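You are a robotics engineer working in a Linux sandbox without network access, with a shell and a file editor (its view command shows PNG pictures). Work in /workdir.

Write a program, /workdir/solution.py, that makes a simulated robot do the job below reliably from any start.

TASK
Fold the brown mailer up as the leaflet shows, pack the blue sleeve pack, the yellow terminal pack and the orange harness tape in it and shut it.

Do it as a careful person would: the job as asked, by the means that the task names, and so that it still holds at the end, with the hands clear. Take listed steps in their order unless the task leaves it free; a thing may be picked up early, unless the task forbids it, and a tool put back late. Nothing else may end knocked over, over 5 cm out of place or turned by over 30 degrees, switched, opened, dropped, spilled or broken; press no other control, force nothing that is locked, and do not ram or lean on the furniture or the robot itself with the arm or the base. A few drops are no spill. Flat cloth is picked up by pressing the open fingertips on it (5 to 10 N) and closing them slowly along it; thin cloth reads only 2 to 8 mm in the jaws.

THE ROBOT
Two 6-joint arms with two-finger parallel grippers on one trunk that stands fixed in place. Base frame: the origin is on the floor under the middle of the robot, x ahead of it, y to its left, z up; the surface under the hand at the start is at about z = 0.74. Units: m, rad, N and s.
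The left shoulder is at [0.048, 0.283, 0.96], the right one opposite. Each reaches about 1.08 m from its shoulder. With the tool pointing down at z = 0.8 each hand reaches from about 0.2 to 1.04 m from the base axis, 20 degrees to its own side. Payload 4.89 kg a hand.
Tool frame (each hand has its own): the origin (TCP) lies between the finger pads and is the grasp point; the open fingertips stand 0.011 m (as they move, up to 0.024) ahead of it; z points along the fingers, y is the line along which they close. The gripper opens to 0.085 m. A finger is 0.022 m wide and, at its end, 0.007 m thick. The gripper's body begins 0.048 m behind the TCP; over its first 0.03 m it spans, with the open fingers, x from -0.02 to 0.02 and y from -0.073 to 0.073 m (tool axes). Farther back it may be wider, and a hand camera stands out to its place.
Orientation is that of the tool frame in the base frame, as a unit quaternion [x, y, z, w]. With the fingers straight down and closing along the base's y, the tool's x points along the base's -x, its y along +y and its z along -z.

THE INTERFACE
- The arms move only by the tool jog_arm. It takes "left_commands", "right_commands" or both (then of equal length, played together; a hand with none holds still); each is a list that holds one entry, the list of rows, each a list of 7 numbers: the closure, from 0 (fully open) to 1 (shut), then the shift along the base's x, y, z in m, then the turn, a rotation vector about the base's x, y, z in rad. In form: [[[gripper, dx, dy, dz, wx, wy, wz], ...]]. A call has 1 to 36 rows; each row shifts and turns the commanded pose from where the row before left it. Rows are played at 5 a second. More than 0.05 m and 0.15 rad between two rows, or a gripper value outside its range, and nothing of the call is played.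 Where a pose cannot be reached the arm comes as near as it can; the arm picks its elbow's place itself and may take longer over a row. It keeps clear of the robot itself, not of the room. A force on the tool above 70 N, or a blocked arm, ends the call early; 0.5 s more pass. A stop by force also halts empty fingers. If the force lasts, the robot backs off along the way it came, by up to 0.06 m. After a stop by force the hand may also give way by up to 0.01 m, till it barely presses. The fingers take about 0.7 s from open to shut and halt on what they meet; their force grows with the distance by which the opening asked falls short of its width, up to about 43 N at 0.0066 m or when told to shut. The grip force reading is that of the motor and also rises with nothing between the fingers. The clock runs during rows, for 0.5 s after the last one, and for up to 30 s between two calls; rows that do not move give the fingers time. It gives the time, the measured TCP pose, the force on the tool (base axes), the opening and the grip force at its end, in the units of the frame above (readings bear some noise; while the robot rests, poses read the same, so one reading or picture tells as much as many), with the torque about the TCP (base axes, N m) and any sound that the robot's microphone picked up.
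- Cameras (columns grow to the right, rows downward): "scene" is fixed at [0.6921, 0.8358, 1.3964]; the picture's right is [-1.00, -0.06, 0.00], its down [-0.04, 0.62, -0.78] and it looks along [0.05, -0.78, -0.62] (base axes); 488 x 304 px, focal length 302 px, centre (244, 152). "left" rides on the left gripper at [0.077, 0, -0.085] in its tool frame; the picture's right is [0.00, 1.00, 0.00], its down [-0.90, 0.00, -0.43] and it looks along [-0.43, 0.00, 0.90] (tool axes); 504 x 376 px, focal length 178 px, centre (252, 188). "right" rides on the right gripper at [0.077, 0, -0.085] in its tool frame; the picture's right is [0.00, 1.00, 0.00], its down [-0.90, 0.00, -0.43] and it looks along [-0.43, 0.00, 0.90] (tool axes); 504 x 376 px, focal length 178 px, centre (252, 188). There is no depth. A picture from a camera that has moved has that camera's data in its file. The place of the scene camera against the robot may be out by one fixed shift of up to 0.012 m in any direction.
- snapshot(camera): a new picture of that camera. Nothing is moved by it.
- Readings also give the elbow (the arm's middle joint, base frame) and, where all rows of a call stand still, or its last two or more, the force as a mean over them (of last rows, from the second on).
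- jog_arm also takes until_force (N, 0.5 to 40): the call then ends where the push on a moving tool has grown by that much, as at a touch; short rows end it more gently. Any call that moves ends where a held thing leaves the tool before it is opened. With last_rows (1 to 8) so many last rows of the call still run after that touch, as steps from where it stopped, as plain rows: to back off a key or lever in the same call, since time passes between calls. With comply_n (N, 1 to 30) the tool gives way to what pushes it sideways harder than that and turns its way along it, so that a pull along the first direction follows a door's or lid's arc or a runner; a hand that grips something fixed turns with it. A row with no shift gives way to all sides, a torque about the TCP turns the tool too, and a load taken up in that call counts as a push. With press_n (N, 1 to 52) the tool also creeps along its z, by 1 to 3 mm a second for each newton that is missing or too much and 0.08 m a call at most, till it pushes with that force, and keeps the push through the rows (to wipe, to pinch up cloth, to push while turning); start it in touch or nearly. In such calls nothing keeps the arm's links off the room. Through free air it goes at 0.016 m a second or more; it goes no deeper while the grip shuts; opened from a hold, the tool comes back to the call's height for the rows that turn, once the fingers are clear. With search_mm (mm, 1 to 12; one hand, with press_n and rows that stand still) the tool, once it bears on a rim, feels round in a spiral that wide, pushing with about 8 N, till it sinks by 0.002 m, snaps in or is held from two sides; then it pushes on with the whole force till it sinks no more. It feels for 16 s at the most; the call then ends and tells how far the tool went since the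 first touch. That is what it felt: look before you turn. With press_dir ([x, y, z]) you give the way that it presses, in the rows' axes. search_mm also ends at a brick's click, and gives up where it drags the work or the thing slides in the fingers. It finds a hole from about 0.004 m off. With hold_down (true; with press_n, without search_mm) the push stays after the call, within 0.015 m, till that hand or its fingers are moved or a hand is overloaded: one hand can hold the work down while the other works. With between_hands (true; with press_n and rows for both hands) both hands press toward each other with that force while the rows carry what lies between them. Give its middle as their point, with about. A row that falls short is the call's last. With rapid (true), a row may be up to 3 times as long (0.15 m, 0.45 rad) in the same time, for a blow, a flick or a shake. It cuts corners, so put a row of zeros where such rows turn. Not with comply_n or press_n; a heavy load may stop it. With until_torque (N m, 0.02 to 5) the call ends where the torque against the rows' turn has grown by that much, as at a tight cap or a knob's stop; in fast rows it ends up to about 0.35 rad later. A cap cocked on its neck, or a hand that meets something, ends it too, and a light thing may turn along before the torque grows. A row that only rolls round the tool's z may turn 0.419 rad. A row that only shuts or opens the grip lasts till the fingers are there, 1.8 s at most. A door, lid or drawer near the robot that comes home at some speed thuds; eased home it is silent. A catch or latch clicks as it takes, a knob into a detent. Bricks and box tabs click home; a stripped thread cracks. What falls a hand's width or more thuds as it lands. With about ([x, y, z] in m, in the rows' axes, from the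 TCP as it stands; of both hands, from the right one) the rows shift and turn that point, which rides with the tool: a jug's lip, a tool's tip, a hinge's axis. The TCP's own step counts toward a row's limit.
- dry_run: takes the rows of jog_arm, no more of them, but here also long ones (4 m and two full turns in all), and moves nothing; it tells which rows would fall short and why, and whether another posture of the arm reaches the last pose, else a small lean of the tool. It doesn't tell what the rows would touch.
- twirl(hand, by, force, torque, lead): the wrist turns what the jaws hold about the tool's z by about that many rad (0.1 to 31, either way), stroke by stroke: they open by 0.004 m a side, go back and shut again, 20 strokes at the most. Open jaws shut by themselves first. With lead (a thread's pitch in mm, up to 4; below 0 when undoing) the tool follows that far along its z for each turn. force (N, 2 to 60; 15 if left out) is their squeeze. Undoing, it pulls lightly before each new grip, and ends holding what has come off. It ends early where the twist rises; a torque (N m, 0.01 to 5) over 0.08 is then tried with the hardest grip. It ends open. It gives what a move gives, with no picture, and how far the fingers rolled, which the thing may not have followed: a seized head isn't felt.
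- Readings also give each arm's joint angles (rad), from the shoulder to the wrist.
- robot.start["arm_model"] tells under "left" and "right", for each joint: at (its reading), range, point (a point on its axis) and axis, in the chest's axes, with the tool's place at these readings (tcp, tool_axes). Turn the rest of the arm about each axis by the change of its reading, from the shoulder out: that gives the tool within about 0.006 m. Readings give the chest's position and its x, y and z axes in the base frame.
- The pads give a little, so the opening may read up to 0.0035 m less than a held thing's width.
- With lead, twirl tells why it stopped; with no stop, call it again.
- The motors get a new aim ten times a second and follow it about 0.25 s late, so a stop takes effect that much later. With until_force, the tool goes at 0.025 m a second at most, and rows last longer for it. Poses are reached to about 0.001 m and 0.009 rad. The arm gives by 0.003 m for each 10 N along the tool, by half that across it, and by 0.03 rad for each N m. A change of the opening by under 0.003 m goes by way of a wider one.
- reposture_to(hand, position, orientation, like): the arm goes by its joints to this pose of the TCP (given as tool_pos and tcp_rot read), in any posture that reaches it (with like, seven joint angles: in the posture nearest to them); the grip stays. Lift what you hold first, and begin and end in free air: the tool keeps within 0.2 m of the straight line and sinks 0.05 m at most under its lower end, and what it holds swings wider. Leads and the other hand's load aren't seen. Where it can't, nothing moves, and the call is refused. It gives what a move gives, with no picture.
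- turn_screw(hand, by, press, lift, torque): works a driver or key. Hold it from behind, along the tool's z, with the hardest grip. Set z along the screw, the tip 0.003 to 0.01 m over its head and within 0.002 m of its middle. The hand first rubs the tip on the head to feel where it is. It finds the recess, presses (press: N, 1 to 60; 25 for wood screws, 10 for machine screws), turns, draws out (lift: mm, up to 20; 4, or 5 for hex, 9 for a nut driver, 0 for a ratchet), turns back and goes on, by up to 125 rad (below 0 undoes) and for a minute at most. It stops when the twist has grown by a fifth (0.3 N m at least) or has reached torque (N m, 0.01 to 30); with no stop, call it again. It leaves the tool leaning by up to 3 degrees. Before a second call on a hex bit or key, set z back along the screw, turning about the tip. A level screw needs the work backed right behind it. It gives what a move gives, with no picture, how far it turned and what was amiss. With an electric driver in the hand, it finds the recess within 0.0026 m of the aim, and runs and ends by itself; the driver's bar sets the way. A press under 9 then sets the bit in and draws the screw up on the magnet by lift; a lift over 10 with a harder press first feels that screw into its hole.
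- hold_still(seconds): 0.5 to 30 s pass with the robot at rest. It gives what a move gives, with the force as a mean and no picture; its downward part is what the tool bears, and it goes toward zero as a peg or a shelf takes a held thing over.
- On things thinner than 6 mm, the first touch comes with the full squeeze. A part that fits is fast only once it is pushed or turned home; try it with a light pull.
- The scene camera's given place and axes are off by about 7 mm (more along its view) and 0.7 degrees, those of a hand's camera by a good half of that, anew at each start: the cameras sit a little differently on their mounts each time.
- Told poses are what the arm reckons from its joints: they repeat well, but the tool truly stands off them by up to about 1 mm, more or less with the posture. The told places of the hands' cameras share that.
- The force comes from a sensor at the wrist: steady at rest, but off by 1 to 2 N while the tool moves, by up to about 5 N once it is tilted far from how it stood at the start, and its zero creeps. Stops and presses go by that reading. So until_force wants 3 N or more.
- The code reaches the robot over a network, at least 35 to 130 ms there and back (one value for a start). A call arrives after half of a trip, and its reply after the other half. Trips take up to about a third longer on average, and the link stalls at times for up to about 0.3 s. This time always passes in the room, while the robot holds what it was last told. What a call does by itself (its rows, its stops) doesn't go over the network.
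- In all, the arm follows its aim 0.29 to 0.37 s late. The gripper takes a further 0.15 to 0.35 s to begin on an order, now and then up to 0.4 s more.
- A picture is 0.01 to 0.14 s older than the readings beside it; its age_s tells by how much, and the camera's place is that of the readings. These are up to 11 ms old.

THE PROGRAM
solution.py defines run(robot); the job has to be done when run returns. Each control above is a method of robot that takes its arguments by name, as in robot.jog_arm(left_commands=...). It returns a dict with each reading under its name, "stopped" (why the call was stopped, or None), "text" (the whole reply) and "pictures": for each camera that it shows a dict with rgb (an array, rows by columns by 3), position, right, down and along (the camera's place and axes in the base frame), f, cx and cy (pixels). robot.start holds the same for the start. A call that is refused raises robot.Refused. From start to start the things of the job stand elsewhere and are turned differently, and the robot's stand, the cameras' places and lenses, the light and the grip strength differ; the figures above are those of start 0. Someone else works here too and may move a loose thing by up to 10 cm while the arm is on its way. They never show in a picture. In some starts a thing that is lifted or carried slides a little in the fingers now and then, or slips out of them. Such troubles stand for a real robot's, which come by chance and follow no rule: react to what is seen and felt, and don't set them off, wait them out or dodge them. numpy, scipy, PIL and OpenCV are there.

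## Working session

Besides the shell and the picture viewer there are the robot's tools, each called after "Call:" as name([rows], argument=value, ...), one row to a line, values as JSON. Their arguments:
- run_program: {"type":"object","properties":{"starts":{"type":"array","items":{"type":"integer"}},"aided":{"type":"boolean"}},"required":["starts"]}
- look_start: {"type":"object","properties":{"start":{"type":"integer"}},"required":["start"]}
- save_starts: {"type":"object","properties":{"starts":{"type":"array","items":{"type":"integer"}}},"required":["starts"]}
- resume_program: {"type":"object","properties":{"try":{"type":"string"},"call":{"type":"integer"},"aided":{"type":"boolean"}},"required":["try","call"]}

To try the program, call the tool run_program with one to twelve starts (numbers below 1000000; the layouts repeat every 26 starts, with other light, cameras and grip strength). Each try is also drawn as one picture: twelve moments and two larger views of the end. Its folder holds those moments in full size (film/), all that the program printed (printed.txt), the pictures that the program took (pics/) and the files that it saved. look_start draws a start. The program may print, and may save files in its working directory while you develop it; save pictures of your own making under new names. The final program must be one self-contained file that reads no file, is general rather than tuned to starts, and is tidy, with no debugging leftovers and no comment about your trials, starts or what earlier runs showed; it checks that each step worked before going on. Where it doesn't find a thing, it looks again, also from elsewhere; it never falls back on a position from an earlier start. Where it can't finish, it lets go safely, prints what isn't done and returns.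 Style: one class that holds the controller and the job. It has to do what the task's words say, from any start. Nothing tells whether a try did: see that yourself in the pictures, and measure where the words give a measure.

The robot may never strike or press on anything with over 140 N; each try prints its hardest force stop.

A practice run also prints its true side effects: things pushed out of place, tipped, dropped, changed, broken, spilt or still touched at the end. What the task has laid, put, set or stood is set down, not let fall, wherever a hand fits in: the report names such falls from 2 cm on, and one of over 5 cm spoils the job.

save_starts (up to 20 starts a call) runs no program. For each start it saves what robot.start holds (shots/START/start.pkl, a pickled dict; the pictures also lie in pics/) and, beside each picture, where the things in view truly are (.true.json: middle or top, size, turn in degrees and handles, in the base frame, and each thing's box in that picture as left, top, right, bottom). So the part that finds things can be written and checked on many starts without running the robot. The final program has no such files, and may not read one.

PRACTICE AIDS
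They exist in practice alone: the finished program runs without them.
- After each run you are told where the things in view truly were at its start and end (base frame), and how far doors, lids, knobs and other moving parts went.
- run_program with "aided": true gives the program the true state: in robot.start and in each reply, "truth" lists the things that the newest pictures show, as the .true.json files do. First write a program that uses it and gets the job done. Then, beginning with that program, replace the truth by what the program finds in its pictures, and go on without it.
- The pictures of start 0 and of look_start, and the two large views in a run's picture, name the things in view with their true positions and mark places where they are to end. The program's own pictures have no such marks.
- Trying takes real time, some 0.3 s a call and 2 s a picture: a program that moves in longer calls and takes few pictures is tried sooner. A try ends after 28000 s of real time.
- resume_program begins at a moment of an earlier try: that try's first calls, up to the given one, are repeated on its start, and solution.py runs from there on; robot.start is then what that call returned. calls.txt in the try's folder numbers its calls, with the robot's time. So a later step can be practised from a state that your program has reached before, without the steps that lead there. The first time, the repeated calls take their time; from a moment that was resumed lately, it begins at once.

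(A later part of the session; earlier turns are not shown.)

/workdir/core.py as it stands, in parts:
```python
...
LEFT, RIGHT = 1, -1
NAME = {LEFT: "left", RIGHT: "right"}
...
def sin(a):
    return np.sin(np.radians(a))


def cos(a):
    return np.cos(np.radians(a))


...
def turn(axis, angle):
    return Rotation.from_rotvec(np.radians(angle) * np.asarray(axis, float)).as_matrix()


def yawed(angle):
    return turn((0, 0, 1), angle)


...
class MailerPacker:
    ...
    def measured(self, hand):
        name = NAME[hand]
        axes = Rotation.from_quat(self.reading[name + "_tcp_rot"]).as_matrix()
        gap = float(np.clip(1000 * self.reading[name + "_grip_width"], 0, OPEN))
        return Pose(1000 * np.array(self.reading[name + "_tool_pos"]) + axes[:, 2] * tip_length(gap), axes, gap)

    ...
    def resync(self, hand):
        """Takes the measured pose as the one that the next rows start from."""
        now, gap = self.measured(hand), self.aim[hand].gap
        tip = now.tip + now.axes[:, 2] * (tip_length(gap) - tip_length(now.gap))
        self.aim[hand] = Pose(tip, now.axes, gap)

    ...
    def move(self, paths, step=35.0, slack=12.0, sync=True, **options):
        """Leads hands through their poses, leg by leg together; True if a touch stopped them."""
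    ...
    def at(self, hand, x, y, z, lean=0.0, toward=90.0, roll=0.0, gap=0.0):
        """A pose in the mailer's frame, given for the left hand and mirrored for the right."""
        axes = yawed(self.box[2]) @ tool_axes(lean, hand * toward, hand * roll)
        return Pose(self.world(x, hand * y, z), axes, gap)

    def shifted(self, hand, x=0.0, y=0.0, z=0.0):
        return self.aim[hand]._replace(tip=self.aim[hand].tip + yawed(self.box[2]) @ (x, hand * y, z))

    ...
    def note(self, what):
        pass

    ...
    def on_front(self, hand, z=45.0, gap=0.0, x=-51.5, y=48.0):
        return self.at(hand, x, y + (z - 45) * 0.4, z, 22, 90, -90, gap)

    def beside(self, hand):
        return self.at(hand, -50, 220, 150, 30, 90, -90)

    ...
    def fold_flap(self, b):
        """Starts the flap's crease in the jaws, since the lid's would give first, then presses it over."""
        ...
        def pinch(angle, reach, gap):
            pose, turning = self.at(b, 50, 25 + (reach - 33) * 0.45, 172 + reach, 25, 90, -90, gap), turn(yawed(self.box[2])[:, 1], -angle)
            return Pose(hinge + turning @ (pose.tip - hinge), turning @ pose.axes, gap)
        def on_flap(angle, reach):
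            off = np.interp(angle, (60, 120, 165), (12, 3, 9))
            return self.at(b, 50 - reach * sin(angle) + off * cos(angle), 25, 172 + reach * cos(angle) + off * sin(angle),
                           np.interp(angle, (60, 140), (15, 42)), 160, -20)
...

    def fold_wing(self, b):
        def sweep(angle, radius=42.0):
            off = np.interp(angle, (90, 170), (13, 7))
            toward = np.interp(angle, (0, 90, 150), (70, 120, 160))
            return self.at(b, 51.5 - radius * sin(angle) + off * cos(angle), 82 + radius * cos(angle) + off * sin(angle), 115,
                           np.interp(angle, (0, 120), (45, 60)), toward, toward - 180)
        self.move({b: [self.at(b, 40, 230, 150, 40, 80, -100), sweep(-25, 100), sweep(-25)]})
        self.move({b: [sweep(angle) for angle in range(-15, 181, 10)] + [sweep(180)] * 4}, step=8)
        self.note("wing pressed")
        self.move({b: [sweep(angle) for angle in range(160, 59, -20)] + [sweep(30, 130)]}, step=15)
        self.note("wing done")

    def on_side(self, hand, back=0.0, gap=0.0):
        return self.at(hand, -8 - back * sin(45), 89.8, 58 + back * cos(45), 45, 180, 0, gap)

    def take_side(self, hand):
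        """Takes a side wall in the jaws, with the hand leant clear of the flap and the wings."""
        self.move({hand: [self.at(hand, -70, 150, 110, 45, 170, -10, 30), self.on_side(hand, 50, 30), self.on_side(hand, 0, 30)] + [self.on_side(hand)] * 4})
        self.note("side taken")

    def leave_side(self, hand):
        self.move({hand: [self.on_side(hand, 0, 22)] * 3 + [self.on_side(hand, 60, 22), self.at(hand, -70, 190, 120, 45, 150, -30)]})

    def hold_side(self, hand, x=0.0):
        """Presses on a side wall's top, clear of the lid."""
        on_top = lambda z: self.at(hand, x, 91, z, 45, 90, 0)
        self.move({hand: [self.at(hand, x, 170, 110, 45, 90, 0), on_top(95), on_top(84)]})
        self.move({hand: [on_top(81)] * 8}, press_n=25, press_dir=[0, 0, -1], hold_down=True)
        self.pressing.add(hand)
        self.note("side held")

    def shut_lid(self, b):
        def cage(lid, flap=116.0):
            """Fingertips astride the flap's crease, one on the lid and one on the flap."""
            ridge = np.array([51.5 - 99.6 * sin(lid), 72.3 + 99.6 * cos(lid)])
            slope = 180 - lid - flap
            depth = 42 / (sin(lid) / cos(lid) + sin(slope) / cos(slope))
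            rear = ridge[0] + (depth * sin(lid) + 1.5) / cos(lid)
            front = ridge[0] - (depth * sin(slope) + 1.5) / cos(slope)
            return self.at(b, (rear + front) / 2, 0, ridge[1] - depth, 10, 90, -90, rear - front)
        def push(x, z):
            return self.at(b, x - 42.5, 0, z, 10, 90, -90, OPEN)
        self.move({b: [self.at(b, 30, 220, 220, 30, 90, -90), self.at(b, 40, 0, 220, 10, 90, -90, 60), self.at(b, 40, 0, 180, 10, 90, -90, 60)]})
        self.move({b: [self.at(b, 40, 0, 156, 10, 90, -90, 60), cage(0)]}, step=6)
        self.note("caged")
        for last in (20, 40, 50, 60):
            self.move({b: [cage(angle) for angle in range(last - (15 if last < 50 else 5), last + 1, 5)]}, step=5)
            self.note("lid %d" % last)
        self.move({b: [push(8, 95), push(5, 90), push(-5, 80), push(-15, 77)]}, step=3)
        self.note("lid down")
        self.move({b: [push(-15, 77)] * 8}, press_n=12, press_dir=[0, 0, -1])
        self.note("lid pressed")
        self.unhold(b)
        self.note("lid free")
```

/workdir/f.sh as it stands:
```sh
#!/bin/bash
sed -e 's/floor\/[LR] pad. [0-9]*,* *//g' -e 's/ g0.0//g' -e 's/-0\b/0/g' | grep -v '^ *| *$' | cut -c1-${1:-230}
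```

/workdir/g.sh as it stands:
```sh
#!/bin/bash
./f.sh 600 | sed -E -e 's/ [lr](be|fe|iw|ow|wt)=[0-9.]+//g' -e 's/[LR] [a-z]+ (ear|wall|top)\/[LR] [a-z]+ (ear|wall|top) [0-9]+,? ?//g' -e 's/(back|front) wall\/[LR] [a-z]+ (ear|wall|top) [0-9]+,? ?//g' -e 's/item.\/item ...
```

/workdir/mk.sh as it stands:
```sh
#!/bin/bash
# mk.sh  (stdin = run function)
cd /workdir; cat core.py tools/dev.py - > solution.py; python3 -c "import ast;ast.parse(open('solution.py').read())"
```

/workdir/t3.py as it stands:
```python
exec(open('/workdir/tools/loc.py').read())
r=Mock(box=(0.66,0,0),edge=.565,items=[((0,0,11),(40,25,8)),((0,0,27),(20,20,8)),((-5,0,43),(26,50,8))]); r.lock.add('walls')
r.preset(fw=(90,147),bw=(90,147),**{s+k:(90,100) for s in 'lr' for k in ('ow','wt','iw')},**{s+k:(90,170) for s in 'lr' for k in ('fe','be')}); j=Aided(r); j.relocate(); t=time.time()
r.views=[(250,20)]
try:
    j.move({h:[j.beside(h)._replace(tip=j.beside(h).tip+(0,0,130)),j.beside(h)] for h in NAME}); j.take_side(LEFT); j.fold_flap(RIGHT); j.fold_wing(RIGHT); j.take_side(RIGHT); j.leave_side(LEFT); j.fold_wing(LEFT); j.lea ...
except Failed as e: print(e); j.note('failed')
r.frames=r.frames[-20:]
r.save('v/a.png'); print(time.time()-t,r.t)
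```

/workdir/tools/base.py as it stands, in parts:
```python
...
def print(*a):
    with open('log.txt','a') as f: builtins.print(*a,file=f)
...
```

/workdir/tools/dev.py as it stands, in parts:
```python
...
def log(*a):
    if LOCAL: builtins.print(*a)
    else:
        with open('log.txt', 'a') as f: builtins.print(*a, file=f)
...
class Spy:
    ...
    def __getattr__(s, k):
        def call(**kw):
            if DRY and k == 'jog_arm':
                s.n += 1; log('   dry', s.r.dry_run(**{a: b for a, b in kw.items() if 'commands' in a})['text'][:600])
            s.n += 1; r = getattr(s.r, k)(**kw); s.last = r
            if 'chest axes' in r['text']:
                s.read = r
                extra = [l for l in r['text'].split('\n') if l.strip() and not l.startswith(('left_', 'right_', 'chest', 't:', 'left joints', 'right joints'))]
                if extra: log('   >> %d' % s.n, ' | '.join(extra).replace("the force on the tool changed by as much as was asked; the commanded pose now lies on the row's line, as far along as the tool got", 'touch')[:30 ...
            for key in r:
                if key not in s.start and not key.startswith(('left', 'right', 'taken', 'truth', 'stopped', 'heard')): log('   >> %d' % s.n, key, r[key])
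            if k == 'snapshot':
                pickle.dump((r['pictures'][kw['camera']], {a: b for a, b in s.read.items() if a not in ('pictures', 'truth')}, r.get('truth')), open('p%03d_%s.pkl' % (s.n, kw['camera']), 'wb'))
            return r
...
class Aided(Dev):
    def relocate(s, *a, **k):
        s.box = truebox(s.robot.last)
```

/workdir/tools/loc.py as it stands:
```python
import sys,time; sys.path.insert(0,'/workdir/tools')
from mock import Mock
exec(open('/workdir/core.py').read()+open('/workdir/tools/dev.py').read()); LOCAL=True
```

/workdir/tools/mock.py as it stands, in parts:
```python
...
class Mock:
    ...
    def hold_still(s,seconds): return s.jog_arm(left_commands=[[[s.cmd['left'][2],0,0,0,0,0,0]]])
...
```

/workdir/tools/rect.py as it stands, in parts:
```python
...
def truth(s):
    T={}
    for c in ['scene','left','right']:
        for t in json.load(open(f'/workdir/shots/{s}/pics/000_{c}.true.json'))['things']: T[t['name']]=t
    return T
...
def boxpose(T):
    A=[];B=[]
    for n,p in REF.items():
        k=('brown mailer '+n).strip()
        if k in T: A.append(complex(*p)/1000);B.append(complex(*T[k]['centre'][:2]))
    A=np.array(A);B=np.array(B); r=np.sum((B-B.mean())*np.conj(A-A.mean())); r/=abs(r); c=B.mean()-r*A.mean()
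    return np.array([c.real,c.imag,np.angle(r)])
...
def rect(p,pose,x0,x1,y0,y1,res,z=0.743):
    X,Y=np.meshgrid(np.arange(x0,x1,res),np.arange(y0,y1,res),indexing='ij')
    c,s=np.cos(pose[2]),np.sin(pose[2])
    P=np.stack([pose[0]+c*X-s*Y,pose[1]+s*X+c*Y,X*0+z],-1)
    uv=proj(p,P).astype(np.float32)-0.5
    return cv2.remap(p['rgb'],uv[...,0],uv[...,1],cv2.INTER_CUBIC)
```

```bash
cd /workdir && python3 - <<'E'
s=open('core.py').read()
a=s.index("        def on_flap(angle, reach):"); b=s.index("    def fold_wing")
s=s[:a]+'''        def on_flap(angle, reach=46.0):
            off = np.interp(angle, (30, 90, 120, 165), (10, 2, 4, 8))
            pose = self.at(b, 50 - reach * sin(angle) + off * cos(angle), 25, 172 + reach * cos(angle) + off * sin(angle), 10)
            return pose._replace(axes=turn(yawed(self.box[2])[:, 1], np.interp(angle, (20, 90, 150), (15, -5, -42))) @ pose.axes)
        self.move({b: [self.at(b, 0, 200, 260, 25, 90, -90, 40), pinch(0, 85, 40), pinch(0, 33, 40)] + [pinch(0, 33, 0)] * 4})
        self.note("flap pinched")
        self.move({b: [pinch(angle, 33, 0) for angle in range(5, 76, 5)]})
        self.note("flap bent")
        self.move({b: [pinch(55, 33, 0), pinch(40, 33, 0), pinch(30, 33, 30), pinch(30, 33, 30), pinch(30, 90, 30), on_flap(5, 85), on_flap(5)]})
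        self.note("flap free")
        self.move({b: [on_flap(angle, np.interp(angle, (30, 90, 130), (50, 40, 46))) for angle in range(20, 161, 10)] + [on_flap(160)] * 4}, step=8)
        self.note("flap pressed")
        self.move({b: [on_flap(angle) for angle in range(140, 59, -20)] + [self.at(b, 20, 200, 220, 25, 90, -60)]}, step=20)
        self.note("flap done")

'''+s[b:]
s=s.replace("58 + back * cos(45)","61 + back * cos(45)")
open('core.py','w').write(s)
E
python3 t3.py | ./g.sh | sed -E 's/[LR] (outer|inner) wall\/[LR] pad. [0-9]+,? ?//g'
```

```text
[2] side taken: L(-8,90,61 g8.6 F0,0,-1) R(-50,-220,150 F0,0,0) bw=90 fw=90 | d 0.1,0.5,0.1 
       | 
[3] flap pinched: L(-8,90,61 g8.6 F0,0,0) R(50,-25,205 g2.2 F0,0,-1) bw=90 fw=90 | d -2.6,0.4,0.0 t1
       | R pada/tuck flap 18, R padb/tuck flap 22, 
[4] flap bent: L(-7,90,60 g8.7 F1,0,-1) R(18,-25,181 g2.3 F-1,1,1) bw=90 fw=90 l=2 tf=74 | d -1.4,0.3,0.3 t1
       | R pada/tuck flap 17, R padb/tuck flap 23, back wall/item0 0
[5] flap free: L(-8,90,61 g8.7 F0,0,-1) R(56,-25,219 F0,0,0) bw=90 fw=90 tf=32 | d -7.8,0.4,0.1 t4
       | R pada/tuck flap 13, R padb/tuck flap 26, item2/R inner wall 1, front wall/L linkb 1
[6] flap pressed: L(-7,90,61 g8.9 F2,0,1) R(27,-25,132 F-2,0,2) bw=87 fw=90 tf=145 | d -9.1,0.0,0.3 t5
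       | front wall/L linkb 3, R pada/tuck flap 11, item2/R inner wall 0, R padb/tuck flap 1
[7] flap done: L(-8,90,61 g8.7 F0,0,-1) R(20,-200,220 F0,0,0) bw=90 fw=90 l=4 tf=84 | d -9.5,0.1,0.0 t4
       | front wall/L linkb 4, R pada/tuck flap 3, back wall/item2 1, 
[9] wing pressed: L(-7,90,61 g8.6 F2,0,1) R(44,-40,115 F-2,0,1) bw=88 fw=90 l=-2 rlw=170 tf=83 | d -14.0,0.0,0.5 t7
       | item0/R inner wall 0, front wall/L linkb 4, item1/R inner wall 1, back wall/item0 1, back wall/item2 0, R folla/R lid wing 4, R lid wing/R padb 5, R lid wing/R pada 4
[10] wing done: L(-8,90,61 g8.8 F0,0,-1) R(-2,-201,115 F0,0,0) bw=90 fw=90 l=3 rlw=102 tf=83 | d -15.7,0.2,0.0 t6
       | front wall/L linkb 3, R lid wing/R pada 0, R lid wing/R padb 2, back wall/item0 1, back wall/item1 1
[11] side taken: L(-8,90,60 g8.8 F0,1,-1) R(-8,-90,61 g8.7 F0,-1,0) bw=90 fw=90 l=3 rlw=100 tf=83 | d -15.5,0.2,0.0 t6
       | front wall/L linkb 6, item0/R inner wall 1, back wall/item2 0
[14] wing pressed: L(44,40,115 F-2,0,0) R(-7,-90,61 g8.7 F2,0,1) bw=88 fw=90 llw=172 l=-2 rlw=98 tf=83 | d -21.5,0.2,0.5 t9
       | back wall/item2 0, back wall/item0 1, front wall/R linka 5, item2/L inner wall 0, L follb/L lid wing 4, L lid wing/L pada 5, L lid wing/L padb 3
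[15] wing done: L(-2,201,115 F0,0,0) R(-8,-90,61 g8.7 F0,0,-1) bw=90 fw=90 llw=104 l=4 rlw=98 tf=83 | d -23.0,0.2,0.0 t9
       | L lid wing/L padb 1, L lid wing/L pada 1, item2/L inner wall 0, back wall/item0 0, back wall/item2 0, front wall/R linka 3, back wall/item1 0, 
[18] side held: L(-2,201,115 F0,0,0) R(0,-91,62 F0,0,0) bw=90 fw=90 llw=101 l=4 rlw=98 tf=83 | d -23.5,5.3,0.6 
       | R lid wing/R linka 1, item2/L inner wall 0, R pada/R wall top 5, R padb/R wall top 5, 
[20] caged: L(29,0,153 g47.1 F-1,0,6) R(0,-91,62 F0,0,0) bw=90 fw=90 llw=101 l=20 rlw=98 tf=116 | d -21.0,5.4,0.6 t14
       | L padb/tuck flap 13, L lid wing/tuck flap 2
[21] lid 20: L(7,0,136 g45.9 F-2,0,6) R(0,-91,62 F0,0,0) bw=90 fw=90 llw=101 l=37 rlw=98 tf=116 | d -20.4,5.5,0.6 t15
       | L lid wing/tuck flap 4, L padb/tuck flap 8
[22] lid 40: L(-6,0,118 g46.4 F-2,0,7) R(0,-91,62 F0,0,0) bw=90 fw=90 llw=101 l=51 rlw=98 tf=116 | d -20.1,5.5,0.6 t15
       | L lid wing/tuck flap 3, L padb/tuck flap 6, L pada/lid 9
[23] lid 50: L(-11,0,109 g46.5 F-2,0,6) R(0,-91,62 F0,0,0) bw=90 fw=90 llw=101 l=62 rlw=98 tf=116 | d -19.8,5.5,0.6 t16
       | L pada/lid 9, L lid wing/tuck flap 2, L padb/tuck flap 5
[24] lid 60: L(-15,0,101 g47.0 F-1,0,6) R(0,-91,62 F0,0,0) bw=90 fw=90 llw=101 l=72 rlw=98 tf=116 | d -19.7,5.5,0.5 t16
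       | L pada/lid 8, L lid wing/tuck flap 0, L padb/tuck flap 3, 
[25] lid down: L(-57,0,79 g85.0 F2,0,7) R(0,-91,62 F0,0,0) bw=91 fw=91 llw=100 l=82 rlw=98 tf=78 | d -28.2,5.3,0.9 
       | L pada/lid 11, L lid wing/tuck flap 3, L padb/tuck flap 7, front wall/tuck flap 1, back wall/item0 0
[26] lid pressed: L(-57,0,78 g85.0 F1,0,12) R(0,-91,62 F0,0,0) bw=91 fw=91 llw=100 l=83 rlw=98 tf=75 | d -28.3,5.3,0.9 
       | front wall/tuck flap 1, L pada/lid 12, item2/L lid wing 3, 
[27] lid free: L(-57,0,109 g85.0 F0,0,0) R(0,-91,62 F0,0,0) bw=90 fw=90 llw=100 l=44 rlw=98 tf=84 | d -33.3,5.1,1.6 
       | L pada/lid 2, 
29.48339009284973 88.99999999999943
```

```bash
cd /workdir && tail -3 runs/024_start17/calls.txt && python3 - <<'E'
s=open('core.py').read()
s=s.replace('''        self.note("side taken")''','''        self.move({hand: [self.on_side(hand)] * 6}, press_n=12, press_dir=[0, 0, -1], hold_down=True)
        self.pressing.add(hand)
        self.note("side taken")''')
s=s.replace('''        self.move({hand: [self.on_side(hand, 0, 22)] * 3 + [self.on_side(hand, 60, 22), self.at(hand, -70, 190, 120, 45, 150, -30)]})''','''        self.move({hand: [self.shifted(hand, z=3)] + [self.shifted(hand, z=3)._replace(gap=22.0)] * 3 + [self.on_side(hand, 60, 22)]})
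        self.resync(hand)
        self.pressing.discard(hand)
        self.move({hand: [self.at(hand, -70, 190, 120, 45, 150, -30)]})''')
open('core.py','w').write(s)
E
./mk.sh <<'E'
def run(robot):
    j=Aided(robot); j.robot.hold_still(seconds=0.5); j.relocate()
    j.reading=j.robot.read; j.aim={h:j.measured(h)._replace(gap=0) for h in NAME}
    j.snaps={'caged':('scene',),'lid 50':('scene',),'lid free':('scene',)}
    try:
        j.move({LEFT:[j.on_front(LEFT,gap=30)]*3+[j.on_front(LEFT,100,30),j.beside(LEFT)]})
        j.take_side(LEFT); j.fold_flap(RIGHT); j.fold_wing(RIGHT); j.take_side(RIGHT); j.leave_side(LEFT); j.fold_wing(LEFT); j.leave_side(RIGHT); j.hold_side(RIGHT); j.shut_lid(LEFT)
    except Failed as e: log('FAILED',e); j.note('failed')
E
```

```text
95 319.0 s snapshot
96 319.2 s snapshot
97 319.3 s snapshot
```

Call:
resume_program(try="024_start17", call=94, aided=true)

```text
start 17: the program ran to its end; ended at 415 s after 25 calls; force stops 0; side effects: kit box flap is still touched; kit box right side is still touched; kit box right roll is still touched; picture: runs/025_start17/film.png
truly, at the start (base frame, m): brown mailer middle [0.696, -0.021, 0.741], turned -89.0 degrees; blue sleeve pack middle [0.676, 0.415, 0.748], turned 129.0 degrees; brown mailer inside top [0.7, -0.02, 0.743], turned -89.0 degrees; yellow terminal pack middle [0.832, -0.243, 0.748], turned 36.0 degrees; orange harness tape middle [0.677, -0.351, 0.748], turned 63.0 degrees; brown mailer left inner wall middle [0.692, 0.185, 0.741], turned to -0.0 degrees (shut 90.0, open 0.0); brown mailer right inner wall middle [0.7, -0.226, 0.741], turned to -0.0 degrees (shut 90.0, open 0.0); brown mailer left wall top middle [0.693, 0.147, 0.741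], turned to -0.0 degrees (shut 90.0, open 0.0); brown mailer left outer wall middle [0.693, 0.108, 0.741], turned to -0.0 degrees (shut 90.0, open 0.0); brown mailer right wall top middle [0.699, -0.188, 0.741], turned to -0.0 degrees (shut 90.0, open 0.0); brown mailer left front ear middle [0.608, 0.09, 0.741], turned to -0.0 degrees (shut 90.0, open 0.0); brown mailer left back ear middle [0.779, 0.094, 0.741], turned to 0.0 degrees (shut 90.0, open 0.0); brown mailer right outer wall middle [0.698, -0.149, 0.741], turned to -0.0 degrees (shut 90.0, open 0.0); brown mailer right front ear middle [0.613, -0.135, 0.741], turned to -0.0 degrees (shut 90.0, open 0.0); brown mailer left lid wing middle [0.865, 0.091, 0.741], turned to 0.0 degrees (shut 90.0, open 0.0); brown mailer right back ear middle [0.784, -0.132, 0.741], turned to 0.0 degrees (shut 90.0, open 0.0)
truly, at the end (base frame, m): brown mailer middle [0.661, 0.001, 0.741], turned -90.0 degrees; blue sleeve pack middle [0.676, 0.415, 0.748], turned 129.0 degrees; brown mailer inside top [0.665, 0.001, 0.743], turned -90.0 degrees; yellow terminal pack middle [0.832, -0.243, 0.748], turned 36.0 degrees; orange harness tape middle [0.677, -0.351, 0.748], turned 63.0 degrees; brown mailer tuck flap middle [0.697, 0.001, 0.917], turned to 85.7 degrees (shut 90.0, open 0.0); brown mailer right wall top middle [0.661, -0.088, 0.812], turned to 93.1 degrees (shut 90.0, open 0.0); brown mailer right outer wall middle [0.661, -0.092, 0.777], turned to 90.3 degrees (shut 90.0, open 0.0); brown mailer right lid wing middle [0.697, -0.082, 0.863], turned to 86.7 degrees (shut 90.0, open 0.0); brown mailer right inner wall middle [0.661, -0.085, 0.777], turned to 86.3 degrees (shut 90.0, open 0.0); brown mailer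 lid middle [0.724, 0.001, 0.862], turned to 0.3 degrees (shut 90.0, open 0.0); brown mailer left lid wing middle [0.698, 0.085, 0.863], turned to 86.3 degrees (shut 90.0, open 0.0); brown mailer front wall middle [0.609, 0.001, 0.777], turned to 89.5 degrees (shut 90.0, open 0.0); brown mailer back wall middle [0.716, 0.001, 0.777], turned to 84.5 degrees (shut 90.0, open 0.0); brown mailer left wall top middle [0.661, 0.091, 0.812], turned to 92.8 degrees (shut 90.0, open 0.0); brown mailer left back ear middle [0.693, 0.091, 0.778], turned to 89.4 degrees (shut 90.0, open 0.0)
truly, parts that move: brown mailer left inner wall turns from 90 (shut) to 0 (open) degrees: -0 at the start, -0 to 109.5 on the way, 86.6 at the end; brown mailer right inner wall turns from 90 (shut) to 0 (open) degrees: -0 at the start, -0 to 109.4 on the way, 86.3 at the end; brown mailer left wall top turns from 90 (shut) to 0 (open) degrees: -0 at the start, -0 to 95.6 on the way, 92.8 at the end; brown mailer left outer wall turns from 90 (shut) to 0 (open) degrees: -0 at the start, -0 to 90.4 on the way, 89.6 at the end; brown mailer right wall top turns from 90 (shut) to 0 (open) degrees: -0 at the start, -0 to 93.1 on the way, 93.1 at the end; brown mailer left front ear turns from 90 (shut) to 0 (open) degrees: -0 at the start, -0 to 92.2 on the way, 89.5 at the end; brown mailer left back ear turns from 90 (shut) to 0 (open) degrees: 0 at the start, 0 to 90.7 on the way, 89.4 at the end; brown mailer right outer wall turns from 90 (shut) to 0 (open) degrees: -0 at the start, -0 to 90.4 on the way, 90.3 at the end
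```

```bash
cd /workdir && cat $(ls -d runs/* | tail -1)/log.txt | ./g.sh
```

```text
[4] side taken: L(-8,89,61 g9.6 F-2,2,12) R(-52,-221,150 F1,-1,0) bw=91 fw=90 | d 0.3,0.8,0.1 
[5] flap pinched: L(-8,89,61 g9.6 F-2,2,12) R(50,-24,205 g3.2 F1,-1,0) bw=91 fw=90 | d 0.3,0.8,0.1 
[6] flap bent: L(-7,89,60 g9.6 F0,0,12) R(17,-25,181 g3.2 F-2,0,-1) bw=90 fw=90 l=2 tf=72 | d 1.9,-2.0,0.3 
[7] flap free: L(-7,89,60 g9.6 F-1,0,12) R(57,-25,219 F1,0,0) bw=90 fw=90 tf=35 | d 1.2,-1.2,0.5 
[8] flap pressed: L(-7,89,60 g9.6 F0,0,10) R(27,-25,133 F-2,0,3) bw=90 fw=90 l=-2 tf=147 | d 1.2,-1.2,0.5 
[9] flap done: L(-7,89,60 g9.6 F-1,1,12) R(20,-200,221 F1,-1,0) bw=89 fw=90 tf=79 | d 1.2,-1.2,0.5 
[11] wing pressed: L(-7,89,60 g9.6 F0,0,12) R(44,-41,116 F-2,0,-1) l=-2 rlw=162 tf=79 | d 0.6,-1.1,0.2 t1
[12] wing done: L(-7,89,60 g9.6 F0,0,12) R(-3,-202,116 F1,-2,-1) bw=85 fw=90 rlw=87 tf=79 | d 0.2,-1.2,0.1 
[14] side taken: L(-7,89,60 g9.6 F0,0,11) R(-8,-91,61 g9.9 F-4,-3,10) rlw=87 | d 0.6,-1.0,0.2 
[18] wing pressed: L(44,41,115 F-2,0,-3) R(-8,-90,61 g9.6 F-1,0,12) llw=160 l=-3 rlw=87 tf=79 | d 0.6,0.1,0.2 
[19] wing done: L(-2,203,116 F0,-2,-1) R(-8,-90,61 g9.6 F-2,-1,13) bw=85 fw=90 llw=86 rlw=87 tf=79 | d 0.9,0.1,0.1 
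[23] side held: L(-2,202,116 F0,-2,0) R(0,-91,72 F-3,-3,26) bw=85 fw=90 llw=86 rlw=87 tf=79 | d 0.9,0.1,0.1 
   !! 25 left off [ 4.7  0.6 18.1] 3.0 deg [ 3.2  1.3 29.9] [ 20.  36.   0.  76. 118.  82. -69.]
FAILED an arm was stopped on its way (out of reach)
[25] failed: L(35,1,172 g59.2 F3,1,30) R(1,-91,72 F0,-3,24) bw=84 fw=90 llw=86 rlw=87 tf=86 | d 1.3,0.1,0.3 
```

```bash
cd /workdir && python3 - <<'E'
s=open('core.py').read()
a=s.index("        self.move({b: [self.at(b, 30, 220, 220, 30, 90, -90)"); b=s.index('        self.note("caged")')
s=s[:a]+'''        def behind(x, z, pitch, gap=46.0):
            """The rear finger's tip at x, z; the other is held over the flap."""
            pose = self.at(b, x - gap / 2 * cos(pitch), 0, z + gap / 2 * sin(pitch), 10, 90, -90, gap)
            return pose._replace(axes=turn(yawed(self.box[2])[:, 1], pitch) @ pose.axes)
        self.move({b: [self.at(b, 30, 220, 220, 30, 90, -90), behind(85, 215, 35), behind(85, 158, 35)]})
        self.move({b: [behind(52, 156, 35)]}, step=6)
        self.note("behind")
        self.move({b: [behind(52, 155, 20), cage(0)]}, step=6)
'''+s[b:]
open('core.py','w').write(s)
E
./mk.sh <<'E'
def run(robot):
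    j=Aided(robot); j.relocate(); j.pressing.add(RIGHT)
    j.snaps={'caged':('scene',),'lid 50':('scene',),'lid free':('scene',)}
    try:
        j.shut_lid(LEFT)
    except Failed as e: log('FAILED',e); j.note('failed')
E
```

```text
(no output)
```

Call:
resume_program(try="025_start17", call=117, aided=true)

```text
start 17: the program ran to its end; ended at 412 s after 1 calls; force stops 0; side effects: kit box right side is still touched; kit box right roll is still touched; picture: runs/026_start17/film.png
truly, at the start (base frame, m): brown mailer middle [0.696, -0.021, 0.741], turned -89.0 degrees; blue sleeve pack middle [0.676, 0.415, 0.748], turned 129.0 degrees; brown mailer inside top [0.7, -0.02, 0.743], turned -89.0 degrees; yellow terminal pack middle [0.832, -0.243, 0.748], turned 36.0 degrees; orange harness tape middle [0.677, -0.351, 0.748], turned 63.0 degrees; brown mailer left inner wall middle [0.692, 0.185, 0.741], turned to -0.0 degrees (shut 90.0, open 0.0); brown mailer right inner wall middle [0.7, -0.226, 0.741], turned to -0.0 degrees (shut 90.0, open 0.0); brown mailer left wall top middle [0.693, 0.147, 0.741], turned to -0.0 degrees (shut 90.0, open 0.0); brown mailer left outer wall middle [0.693, 0.108, 0.741], turned to -0.0 degrees (shut 90.0, open 0.0); brown mailer right wall top middle [0.699, -0.188, 0.741], turned to -0.0 degrees (shut 90.0, open 0.0); brown mailer left front ear middle [0.608, 0.09, 0.741], turned to -0.0 degrees (shut 90.0, open 0.0); brown mailer left back ear middle [0.779, 0.094, 0.741], turned to 0.0 degrees (shut 90.0, open 0.0); brown mailer right outer wall middle [0.698, -0.149, 0.741], turned to -0.0 degrees (shut 90.0, open 0.0); brown mailer right front ear middle [0.613, -0.135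, 0.741], turned to -0.0 degrees (shut 90.0, open 0.0); brown mailer left lid wing middle [0.865, 0.091, 0.741], turned to 0.0 degrees (shut 90.0, open 0.0); brown mailer right back ear middle [0.784, -0.132, 0.741], turned to 0.0 degrees (shut 90.0, open 0.0)
truly, at the end (base frame, m): brown mailer middle [0.661, 0.001, 0.742], turned -90.0 degrees; blue sleeve pack middle [0.676, 0.415, 0.748], turned 129.0 degrees; brown mailer inside top [0.665, 0.001, 0.743], turned -90.0 degrees; brown mailer right wall top middle [0.661, -0.088, 0.812], turned to 93.1 degrees (shut 90.0, open 0.0); brown mailer right outer wall middle [0.661, -0.092, 0.777], turned to 90.3 degrees (shut 90.0, open 0.0); brown mailer right lid wing middle [0.698, -0.082, 0.864], turned to 86.7 degrees (shut 90.0, open 0.0); brown mailer right inner wall middle [0.661, -0.085, 0.777], turned to 86.3 degrees (shut 90.0, open 0.0); brown mailer right front ear middle [0.632, -0.089, 0.776], turned to 90.0 degrees (shut 90.0, open 0.0); brown mailer tuck flap middle [0.699, 0.001, 0.921], turned to 78.8 degrees (shut 90.0, open 0.0); brown mailer lid middle [0.724, 0.001, 0.862], turned to -1.1 degrees (shut 90.0, open 0.0); brown mailer front wall middle [0.609, 0.001, 0.777], turned to 89.5 degrees (shut 90.0, open 0.0); brown mailer back wall middle [0.715, 0.001, 0.777], turned to 84.6 degrees (shut 90.0, open 0.0); brown mailer left lid wing middle [0.699, 0.085, 0.864], turned to 86.3 degrees (shut 90.0, open 0.0); brown mailer left wall top middle [0.661, 0.091, 0.813], turned to 92.8 degrees (shut 90.0, open 0.0); brown mailer left inner wall middle [0.661, 0.088, 0.778], turned to 86.6 degrees (shut 90.0, open 0.0); brown mailer left back ear middle [0.693, 0.091, 0.778], turned to 89.4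 degrees (shut 90.0, open 0.0)
truly, parts that move: brown mailer left inner wall turns from 90 (shut) to 0 (open) degrees: -0 at the start, -0 to 87.4 on the way, 86.6 at the end; brown mailer right inner wall turns from 90 (shut) to 0 (open) degrees: -0 at the start, -0 to 86.4 on the way, 86.3 at the end; brown mailer left wall top turns from 90 (shut) to 0 (open) degrees: -0 at the start, -0 to 94.5 on the way, 92.8 at the end; brown mailer left outer wall turns from 90 (shut) to 0 (open) degrees: -0 at the start, -0 to 89.9 on the way, 89.6 at the end; brown mailer right wall top turns from 90 (shut) to 0 (open) degrees: -0 at the start, -0 to 94.2 on the way, 93.1 at the end; brown mailer left front ear turns from 90 (shut) to 0 (open) degrees: -0 at the start, -0 to -0 on the way, -0 at the end; brown mailer left back ear turns from 90 (shut) to 0 (open) degrees: 0 at the start, 0 to 89.4 on the way, 89.4 at the end; brown mailer right outer wall turns from 90 (shut) to 0 (open) degrees: -0 at the start, -0 to 90.3 on the way, 90.3 at the end
```

```bash
cd /workdir && cat $(ls -d runs/* | tail -1)/log.txt | ./g.sh
```

```text
   >> 1 left hand out of reach, approached as far as the arm can: row 11 (row 11: joint 3 at its end (1 is at the shoulder); short by 0.023 m and 0.07 rad)
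   !! 1 left off [-5.7 23.1 56.6] 4.2 deg [ 0.4 0.7  1.9] [ 14.  70.   0.   1.  43.  71. -78.]
FAILED an arm was stopped on its way (out of reach)
[1] failed: L(62,22,227 g46.4 F0,-1,2) R(0,-91,72 F-3,-3,26) bw=85 fw=90 llw=86 rlw=87 tf=79 | d 0.3,0.0,0.3 
```

```bash
cd /workdir && python3 - <<'E'
s=open('core.py').read()
a=s.index("        def behind(x, z, pitch"); b=s.index('        self.note("caged")')
s=s[:a]+'''        astride = lambda rear, z, gap: self.at(b, rear - gap / 2, 0, z, 10, 90, -90, gap)
        self.move({b: [self.at(b, 30, 220, 220, 30, 90, -90), astride(82, 215, 58), astride(82, 190, 58)]})
        self.move({b: [astride(82, 163, 58), astride(53, 162, 47)]}, step=6)
        self.note("behind")
        self.move({b: [cage(0)]}, step=6)
'''+s[b:]
open('core.py','w').write(s)
E
./mk.sh <<'E'
def run(robot):
    j=Aided(robot); j.relocate(); j.pressing.add(RIGHT)
    j.snaps={'caged':('scene',),'lid 50':('scene',),'lid free':('scene',)}
    try:
        j.shut_lid(LEFT)
    except Failed as e: log('FAILED',e); j.note('failed')
E
```

```text
(no output)
```

Call:
resume_program(try="025_start17", call=117, aided=true)

```text
start 17: the program ran to its end; ended at 432 s after 13 calls; force stops 0; side effects: kit box right side is still touched; kit box right roll is still touched; picture: runs/027_start17/film.png
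truly, at the start (base frame, m): brown mailer middle [0.696, -0.021, 0.741], turned -89.0 degrees; blue sleeve pack middle [0.676, 0.415, 0.748], turned 129.0 degrees; brown mailer inside top [0.7, -0.02, 0.743], turned -89.0 degrees; yellow terminal pack middle [0.832, -0.243, 0.748], turned 36.0 degrees; orange harness tape middle [0.677, -0.351, 0.748], turned 63.0 degrees; brown mailer left inner wall middle [0.692, 0.185, 0.741], turned to -0.0 degrees (shut 90.0, open 0.0); brown mailer right inner wall middle [0.7, -0.226, 0.741], turned to -0.0 degrees (shut 90.0, open 0.0); brown mailer left wall top middle [0.693, 0.147, 0.741], turned to -0.0 degrees (shut 90.0, open 0.0); brown mailer left outer wall middle [0.693, 0.108, 0.741], turned to -0.0 degrees (shut 90.0, open 0.0); brown mailer right wall top middle [0.699, -0.188, 0.741], turned to -0.0 degrees (shut 90.0, open 0.0); brown mailer left front ear middle [0.608, 0.09, 0.741], turned to -0.0 degrees (shut 90.0, open 0.0); brown mailer left back ear middle [0.779, 0.094, 0.741], turned to 0.0 degrees (shut 90.0, open 0.0); brown mailer right outer wall middle [0.698, -0.149, 0.741], turned to -0.0 degrees (shut 90.0, open 0.0); brown mailer right front ear middle [0.613, -0.135, 0.741], turned to -0.0 degrees (shut 90.0, open 0.0); brown mailer left lid wing middle [0.865, 0.091, 0.741], turned to 0.0 degrees (shut 90.0, open 0.0); brown mailer right back ear middle [0.784, -0.132, 0.741], turned to 0.0 degrees (shut 90.0, open 0.0)
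truly, at the end (base frame, m): brown mailer middle [0.66, 0.002, 0.741], turned -90.0 degrees; blue sleeve pack middle [0.676, 0.415, 0.748], turned 129.0 degrees; yellow terminal pack middle [0.832, -0.243, 0.748], turned 36.0 degrees; brown mailer right wall top middle [0.661, -0.088, 0.812], turned to 94.1 degrees (shut 90.0, open 0.0); brown mailer right lid wing middle [0.66, -0.081, 0.791], turned to 88.6 degrees (shut 90.0, open 0.0); brown mailer right outer wall middle [0.661, -0.092, 0.777], turned to 90.3 degrees (shut 90.0, open 0.0); brown mailer right inner wall middle [0.661, -0.085, 0.777], turned to 85.9 degrees (shut 90.0, open 0.0); brown mailer tuck flap middle [0.611, 0.001, 0.79], turned to 95.2 degrees (shut 90.0, open 0.0); brown mailer right front ear middle [0.631, -0.089, 0.776], turned to 90.0 degrees (shut 90.0, open 0.0); brown mailer lid middle [0.661, 0.002, 0.817], turned to 83.6 degrees (shut 90.0, open 0.0); brown mailer front wall middle [0.607, 0.001, 0.777], turned to 87.7 degrees (shut 90.0, open 0.0); brown mailer left wall top middle [0.66, 0.092, 0.812], turned to 92.5 degrees (shut 90.0, open 0.0); brown mailer left lid wing middle [0.658, 0.084, 0.791], turned to 89.1 degrees (shut 90.0, open 0.0); brown mailer left outer wall middle [0.66, 0.095, 0.777], turned to 89.6 degrees (shut 90.0, open 0.0); brown mailer back wall middle [0.711, 0.002, 0.777], turned to 91.1 degrees (shut 90.0, open 0.0); brown mailer left back ear middle [0.688, 0.092, 0.775], turned to 89.5 degrees (shut 90.0, open 0.0)
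truly, parts that move: brown mailer left inner wall turns from 90 (shut) to 0 (open) degrees: -0 at the start, -0 to 86.9 on the way, 86.9 at the end; brown mailer right inner wall turns from 90 (shut) to 0 (open) degrees: -0 at the start, -0 to 86.3 on the way, 85.9 at the end; brown mailer left wall top turns from 90 (shut) to 0 (open) degrees: -0 at the start, -0 to 92.8 on the way, 92.5 at the end; brown mailer left outer wall turns from 90 (shut) to 0 (open) degrees: -0 at the start, -0 to 89.6 on the way, 89.6 at the end; brown mailer right wall top turns from 90 (shut) to 0 (open) degrees: -0 at the start, -0 to 94.2 on the way, 94.1 at the end; brown mailer left front ear turns from 90 (shut) to 0 (open) degrees: -0 at the start, -0 to -0 on the way, -0 at the end; brown mailer left back ear turns from 90 (shut) to 0 (open) degrees: 0 at the start, 0 to 89.5 on the way, 89.5 at the end; brown mailer right outer wall turns from 90 (shut) to 0 (open) degrees: -0 at the start, -0 to 90.3 on the way, 90.3 at the end
```

```bash
cd /workdir && cat $(ls -d runs/* | tail -1)/log.txt | ./g.sh
```

```text
[2] behind: L(30,0,162 g47.3 F1,0,-1) R(0,-91,72 F-3,-3,25) bw=86 fw=90 llw=86 l=6 rlw=87 tf=102 | d 0.3,0.0,0.3 
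[4] caged: L(30,0,151 g46.7 F0,0,1) R(0,-91,72 F-2,-3,25) bw=86 fw=90 llw=86 l=6 rlw=87 tf=114 | d 0.3,0.0,0.3 
[5] lid 20: L(9,0,136 g46.7 F2,0,3) R(0,-91,72 F-2,-4,25) bw=91 fw=90 llw=86 l=16 rlw=87 tf=117 | d 0.4,0.2,0.2 
[6] lid 40: L(-4,0,118 g47.3 F1,1,5) R(0,-91,72 F-2,-4,25) bw=91 fw=90 llw=88 l=34 rlw=89 tf=116 | d 0.4,0.2,0.2 
[8] lid 50: L(-10,0,110 g47.3 F0,0,6) R(0,-91,72 F-2,-4,25) bw=91 fw=90 llw=88 l=44 rlw=89 tf=115 | d 0.4,0.2,0.2 
[9] lid 60: L(-14,0,102 g47.3 F-2,0,7) R(0,-91,72 F-1,-4,24) bw=91 fw=90 llw=89 l=55 rlw=89 tf=115 | d 0.4,0.2,0.2 
[10] lid down: L(-56,0,78 g85.0 F2,0,1) R(0,-91,72 F0,-3,25) bw=91 fw=88 llw=89 l=87 rlw=89 tf=93 | d 0.0,0.4,0.5 
[11] lid pressed: L(-54,0,70 g85.0 F3,0,11) R(0,-91,72 F0,-4,24) bw=91 fw=88 llw=89 l=92 rlw=89 tf=88 | d 0.0,0.6,0.5 
   !! 12 left off [-2.4  0.6 -5.1] 1.3 deg [0.4  0.1 0.9] [ 23.  33.   0.  93. 130.  80. -67.]
[13] lid free: L(-57,0,100 g85.0 F0,0,-1) R(0,-91,72 F-1,-4,24) bw=91 fw=88 llw=89 l=84 rlw=89 tf=95 | d 0.0,0.6,0.5 
```

```bash
cd /workdir && cat > t4.py <<'E'
import sys; sys.path.insert(0,'tools')
from rect import *
ims=[]
for s in range(26):
    st=pickle.load(open(f'shots/{s}/start.pkl','rb')); T=truth(s); b=boxpose(T)
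    im=rect(st['pictures']['scene'],(0,0,0),0.45,1.25,-0.95,0.8,0.005)[::-1,::-1,::-1].copy()
    cv2.putText(im,str(s),(3,14),0,0.5,(0,255,255),1); cv2.line(im,(160,150),(160,160),(0,0,255)); ims.append(im)
    print(s,(b*[1000,1000,57.3]).round(),[(n[0],*(np.array(T[n]['centre'][:2])*1000).round().astype(int).tolist(),T[n]['yaw']) for n in T if 'mailer' not in n])
ims+=[ims[0]*0]*4
cv2.imwrite('v/a.png',np.vstack([np.hstack(ims[i:i+5]) for i in range(0,30,5)]))
E
python3 t4.py
```

```text
0 [727.  23.  26.] [('b', 754, 434, 41.0), ('y', 924, -123, 168.0), ('o', 732, -353, 7.0)]
1 [ 764. -126.  -16.] [('b', 1012, 83, 118.0), ('y', 1005, -354, 11.0), ('o', 713, -513, -16.0)]
2 [731. -42. -14.] [('b', 862, 287, -65.0), ('y', 623, -355, -109.0), ('o', 676, -494, 104.0)]
3 [724.  38. -22.] [('b', 675, 374, -159.0), ('y', 652, -265, -108.0), ('o', 833, -218, -38.0)]
4 [788. -49.  37.] [('b', 876, 299, -41.0), ('y', 927, -375, -172.0), ('o', 777, -291, 98.0)]
5 [741.  -1.  36.] [('b', 762, 284, -112.0), ('y', 680, -233, -70.0), ('o', 660, -376, -72.0)]
6 [738. -83.   6.] [('b', 763, 316, -154.0), ('y', 846, -463, 12.0), ('o', 714, -407, -173.0)]
7 [745.  41. -35.] [('b', 658, 361, 86.0), ('y', 830, -337, 24.0), ('o', 841, -234, 50.0)]
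8 [751.  61. -19.] [('b', 899, 350, -35.0), ('y', 876, -245, 12.0), ('o', 751, -292, -158.0)]
9 [ 772. -196. -143.] [('b', 915, 26, 148.0), ('y', 709, -593, -173.0), ('o', 1004, -521, 103.0)]
10 [714. 111. -10.] [('b', 761, 471, 88.0), ('y', 705, -299, 55.0), ('o', 948, -112, 75.0)]
11 [731. -26. -13.] [('b', 819, 307, 158.0), ('y', 742, -363, 141.0), ('o', 939, -245, 139.0)]
12 [725.  45.  11.] [('b', 782, 357, -61.0), ('y', 887, -320, -3.0), ('o', 628, -164, 85.0)]
13 [ 733. -170.   -7.] [('b', 820, 227, -88.0), ('y', 869, -369, 10.0), ('o', 633, -385, 61.0)]
14 [723.  27.  21.] [('b', 990, 336, -35.0), ('y', 902, -186, 57.0), ('o', 696, -337, 41.0)]
15 [867.  -7. 151.] [('b', 790, 284, 91.0), ('y', 739, -364, 156.0), ('o', 687, -477, 146.0)]
16 [ 858.  -61. -150.] [('b', 936, 318, -115.0), ('y', 837, -354, 96.0), ('o', 751, -360, -144.0)]
17 [696. -21.   1.] [('b', 676, 415, 129.0), ('y', 832, -243, 36.0), ('o', 677, -351, 63.0)]
18 [730. -14.  -0.] [('b', 973, 308, 7.0), ('y', 853, -217, 128.0), ('o', 625, -249, -116.0)]
19 [729.  57. -23.] [('b', 907, 381, -17.0), ('y', 767, -278, 27.0), ('o', 637, -253, -8.0)]
20 [ 817. -171. -146.] [('b', 832, 104, 170.0), ('y', 791, -446, 172.0), ('o', 743, -576, 60.0)]
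21 [717. -24.   6.] [('b', 796, 400, 132.0), ('y', 835, -436, -148.0), ('o', 880, -278, 21.0)]
22 [741. -48. -20.] [('b', 738, 305, 146.0), ('y', 701, -337, 172.0), ('o', 882, -363, 42.0)]
23 [729.  12.  10.] [('b', 847, 343, 155.0), ('y', 785, -329, 106.0), ('o', 894, -223, 169.0)]
24 [729.  33.  19.] [('b', 873, 346, -65.0), ('y', 896, -296, 107.0), ('o', 709, -341, -122.0)]
25 [727. -73.  10.] [('b', 916, 247, 158.0), ('y', 919, -292, 113.0), ('o', 706, -461, -86.0)]
```

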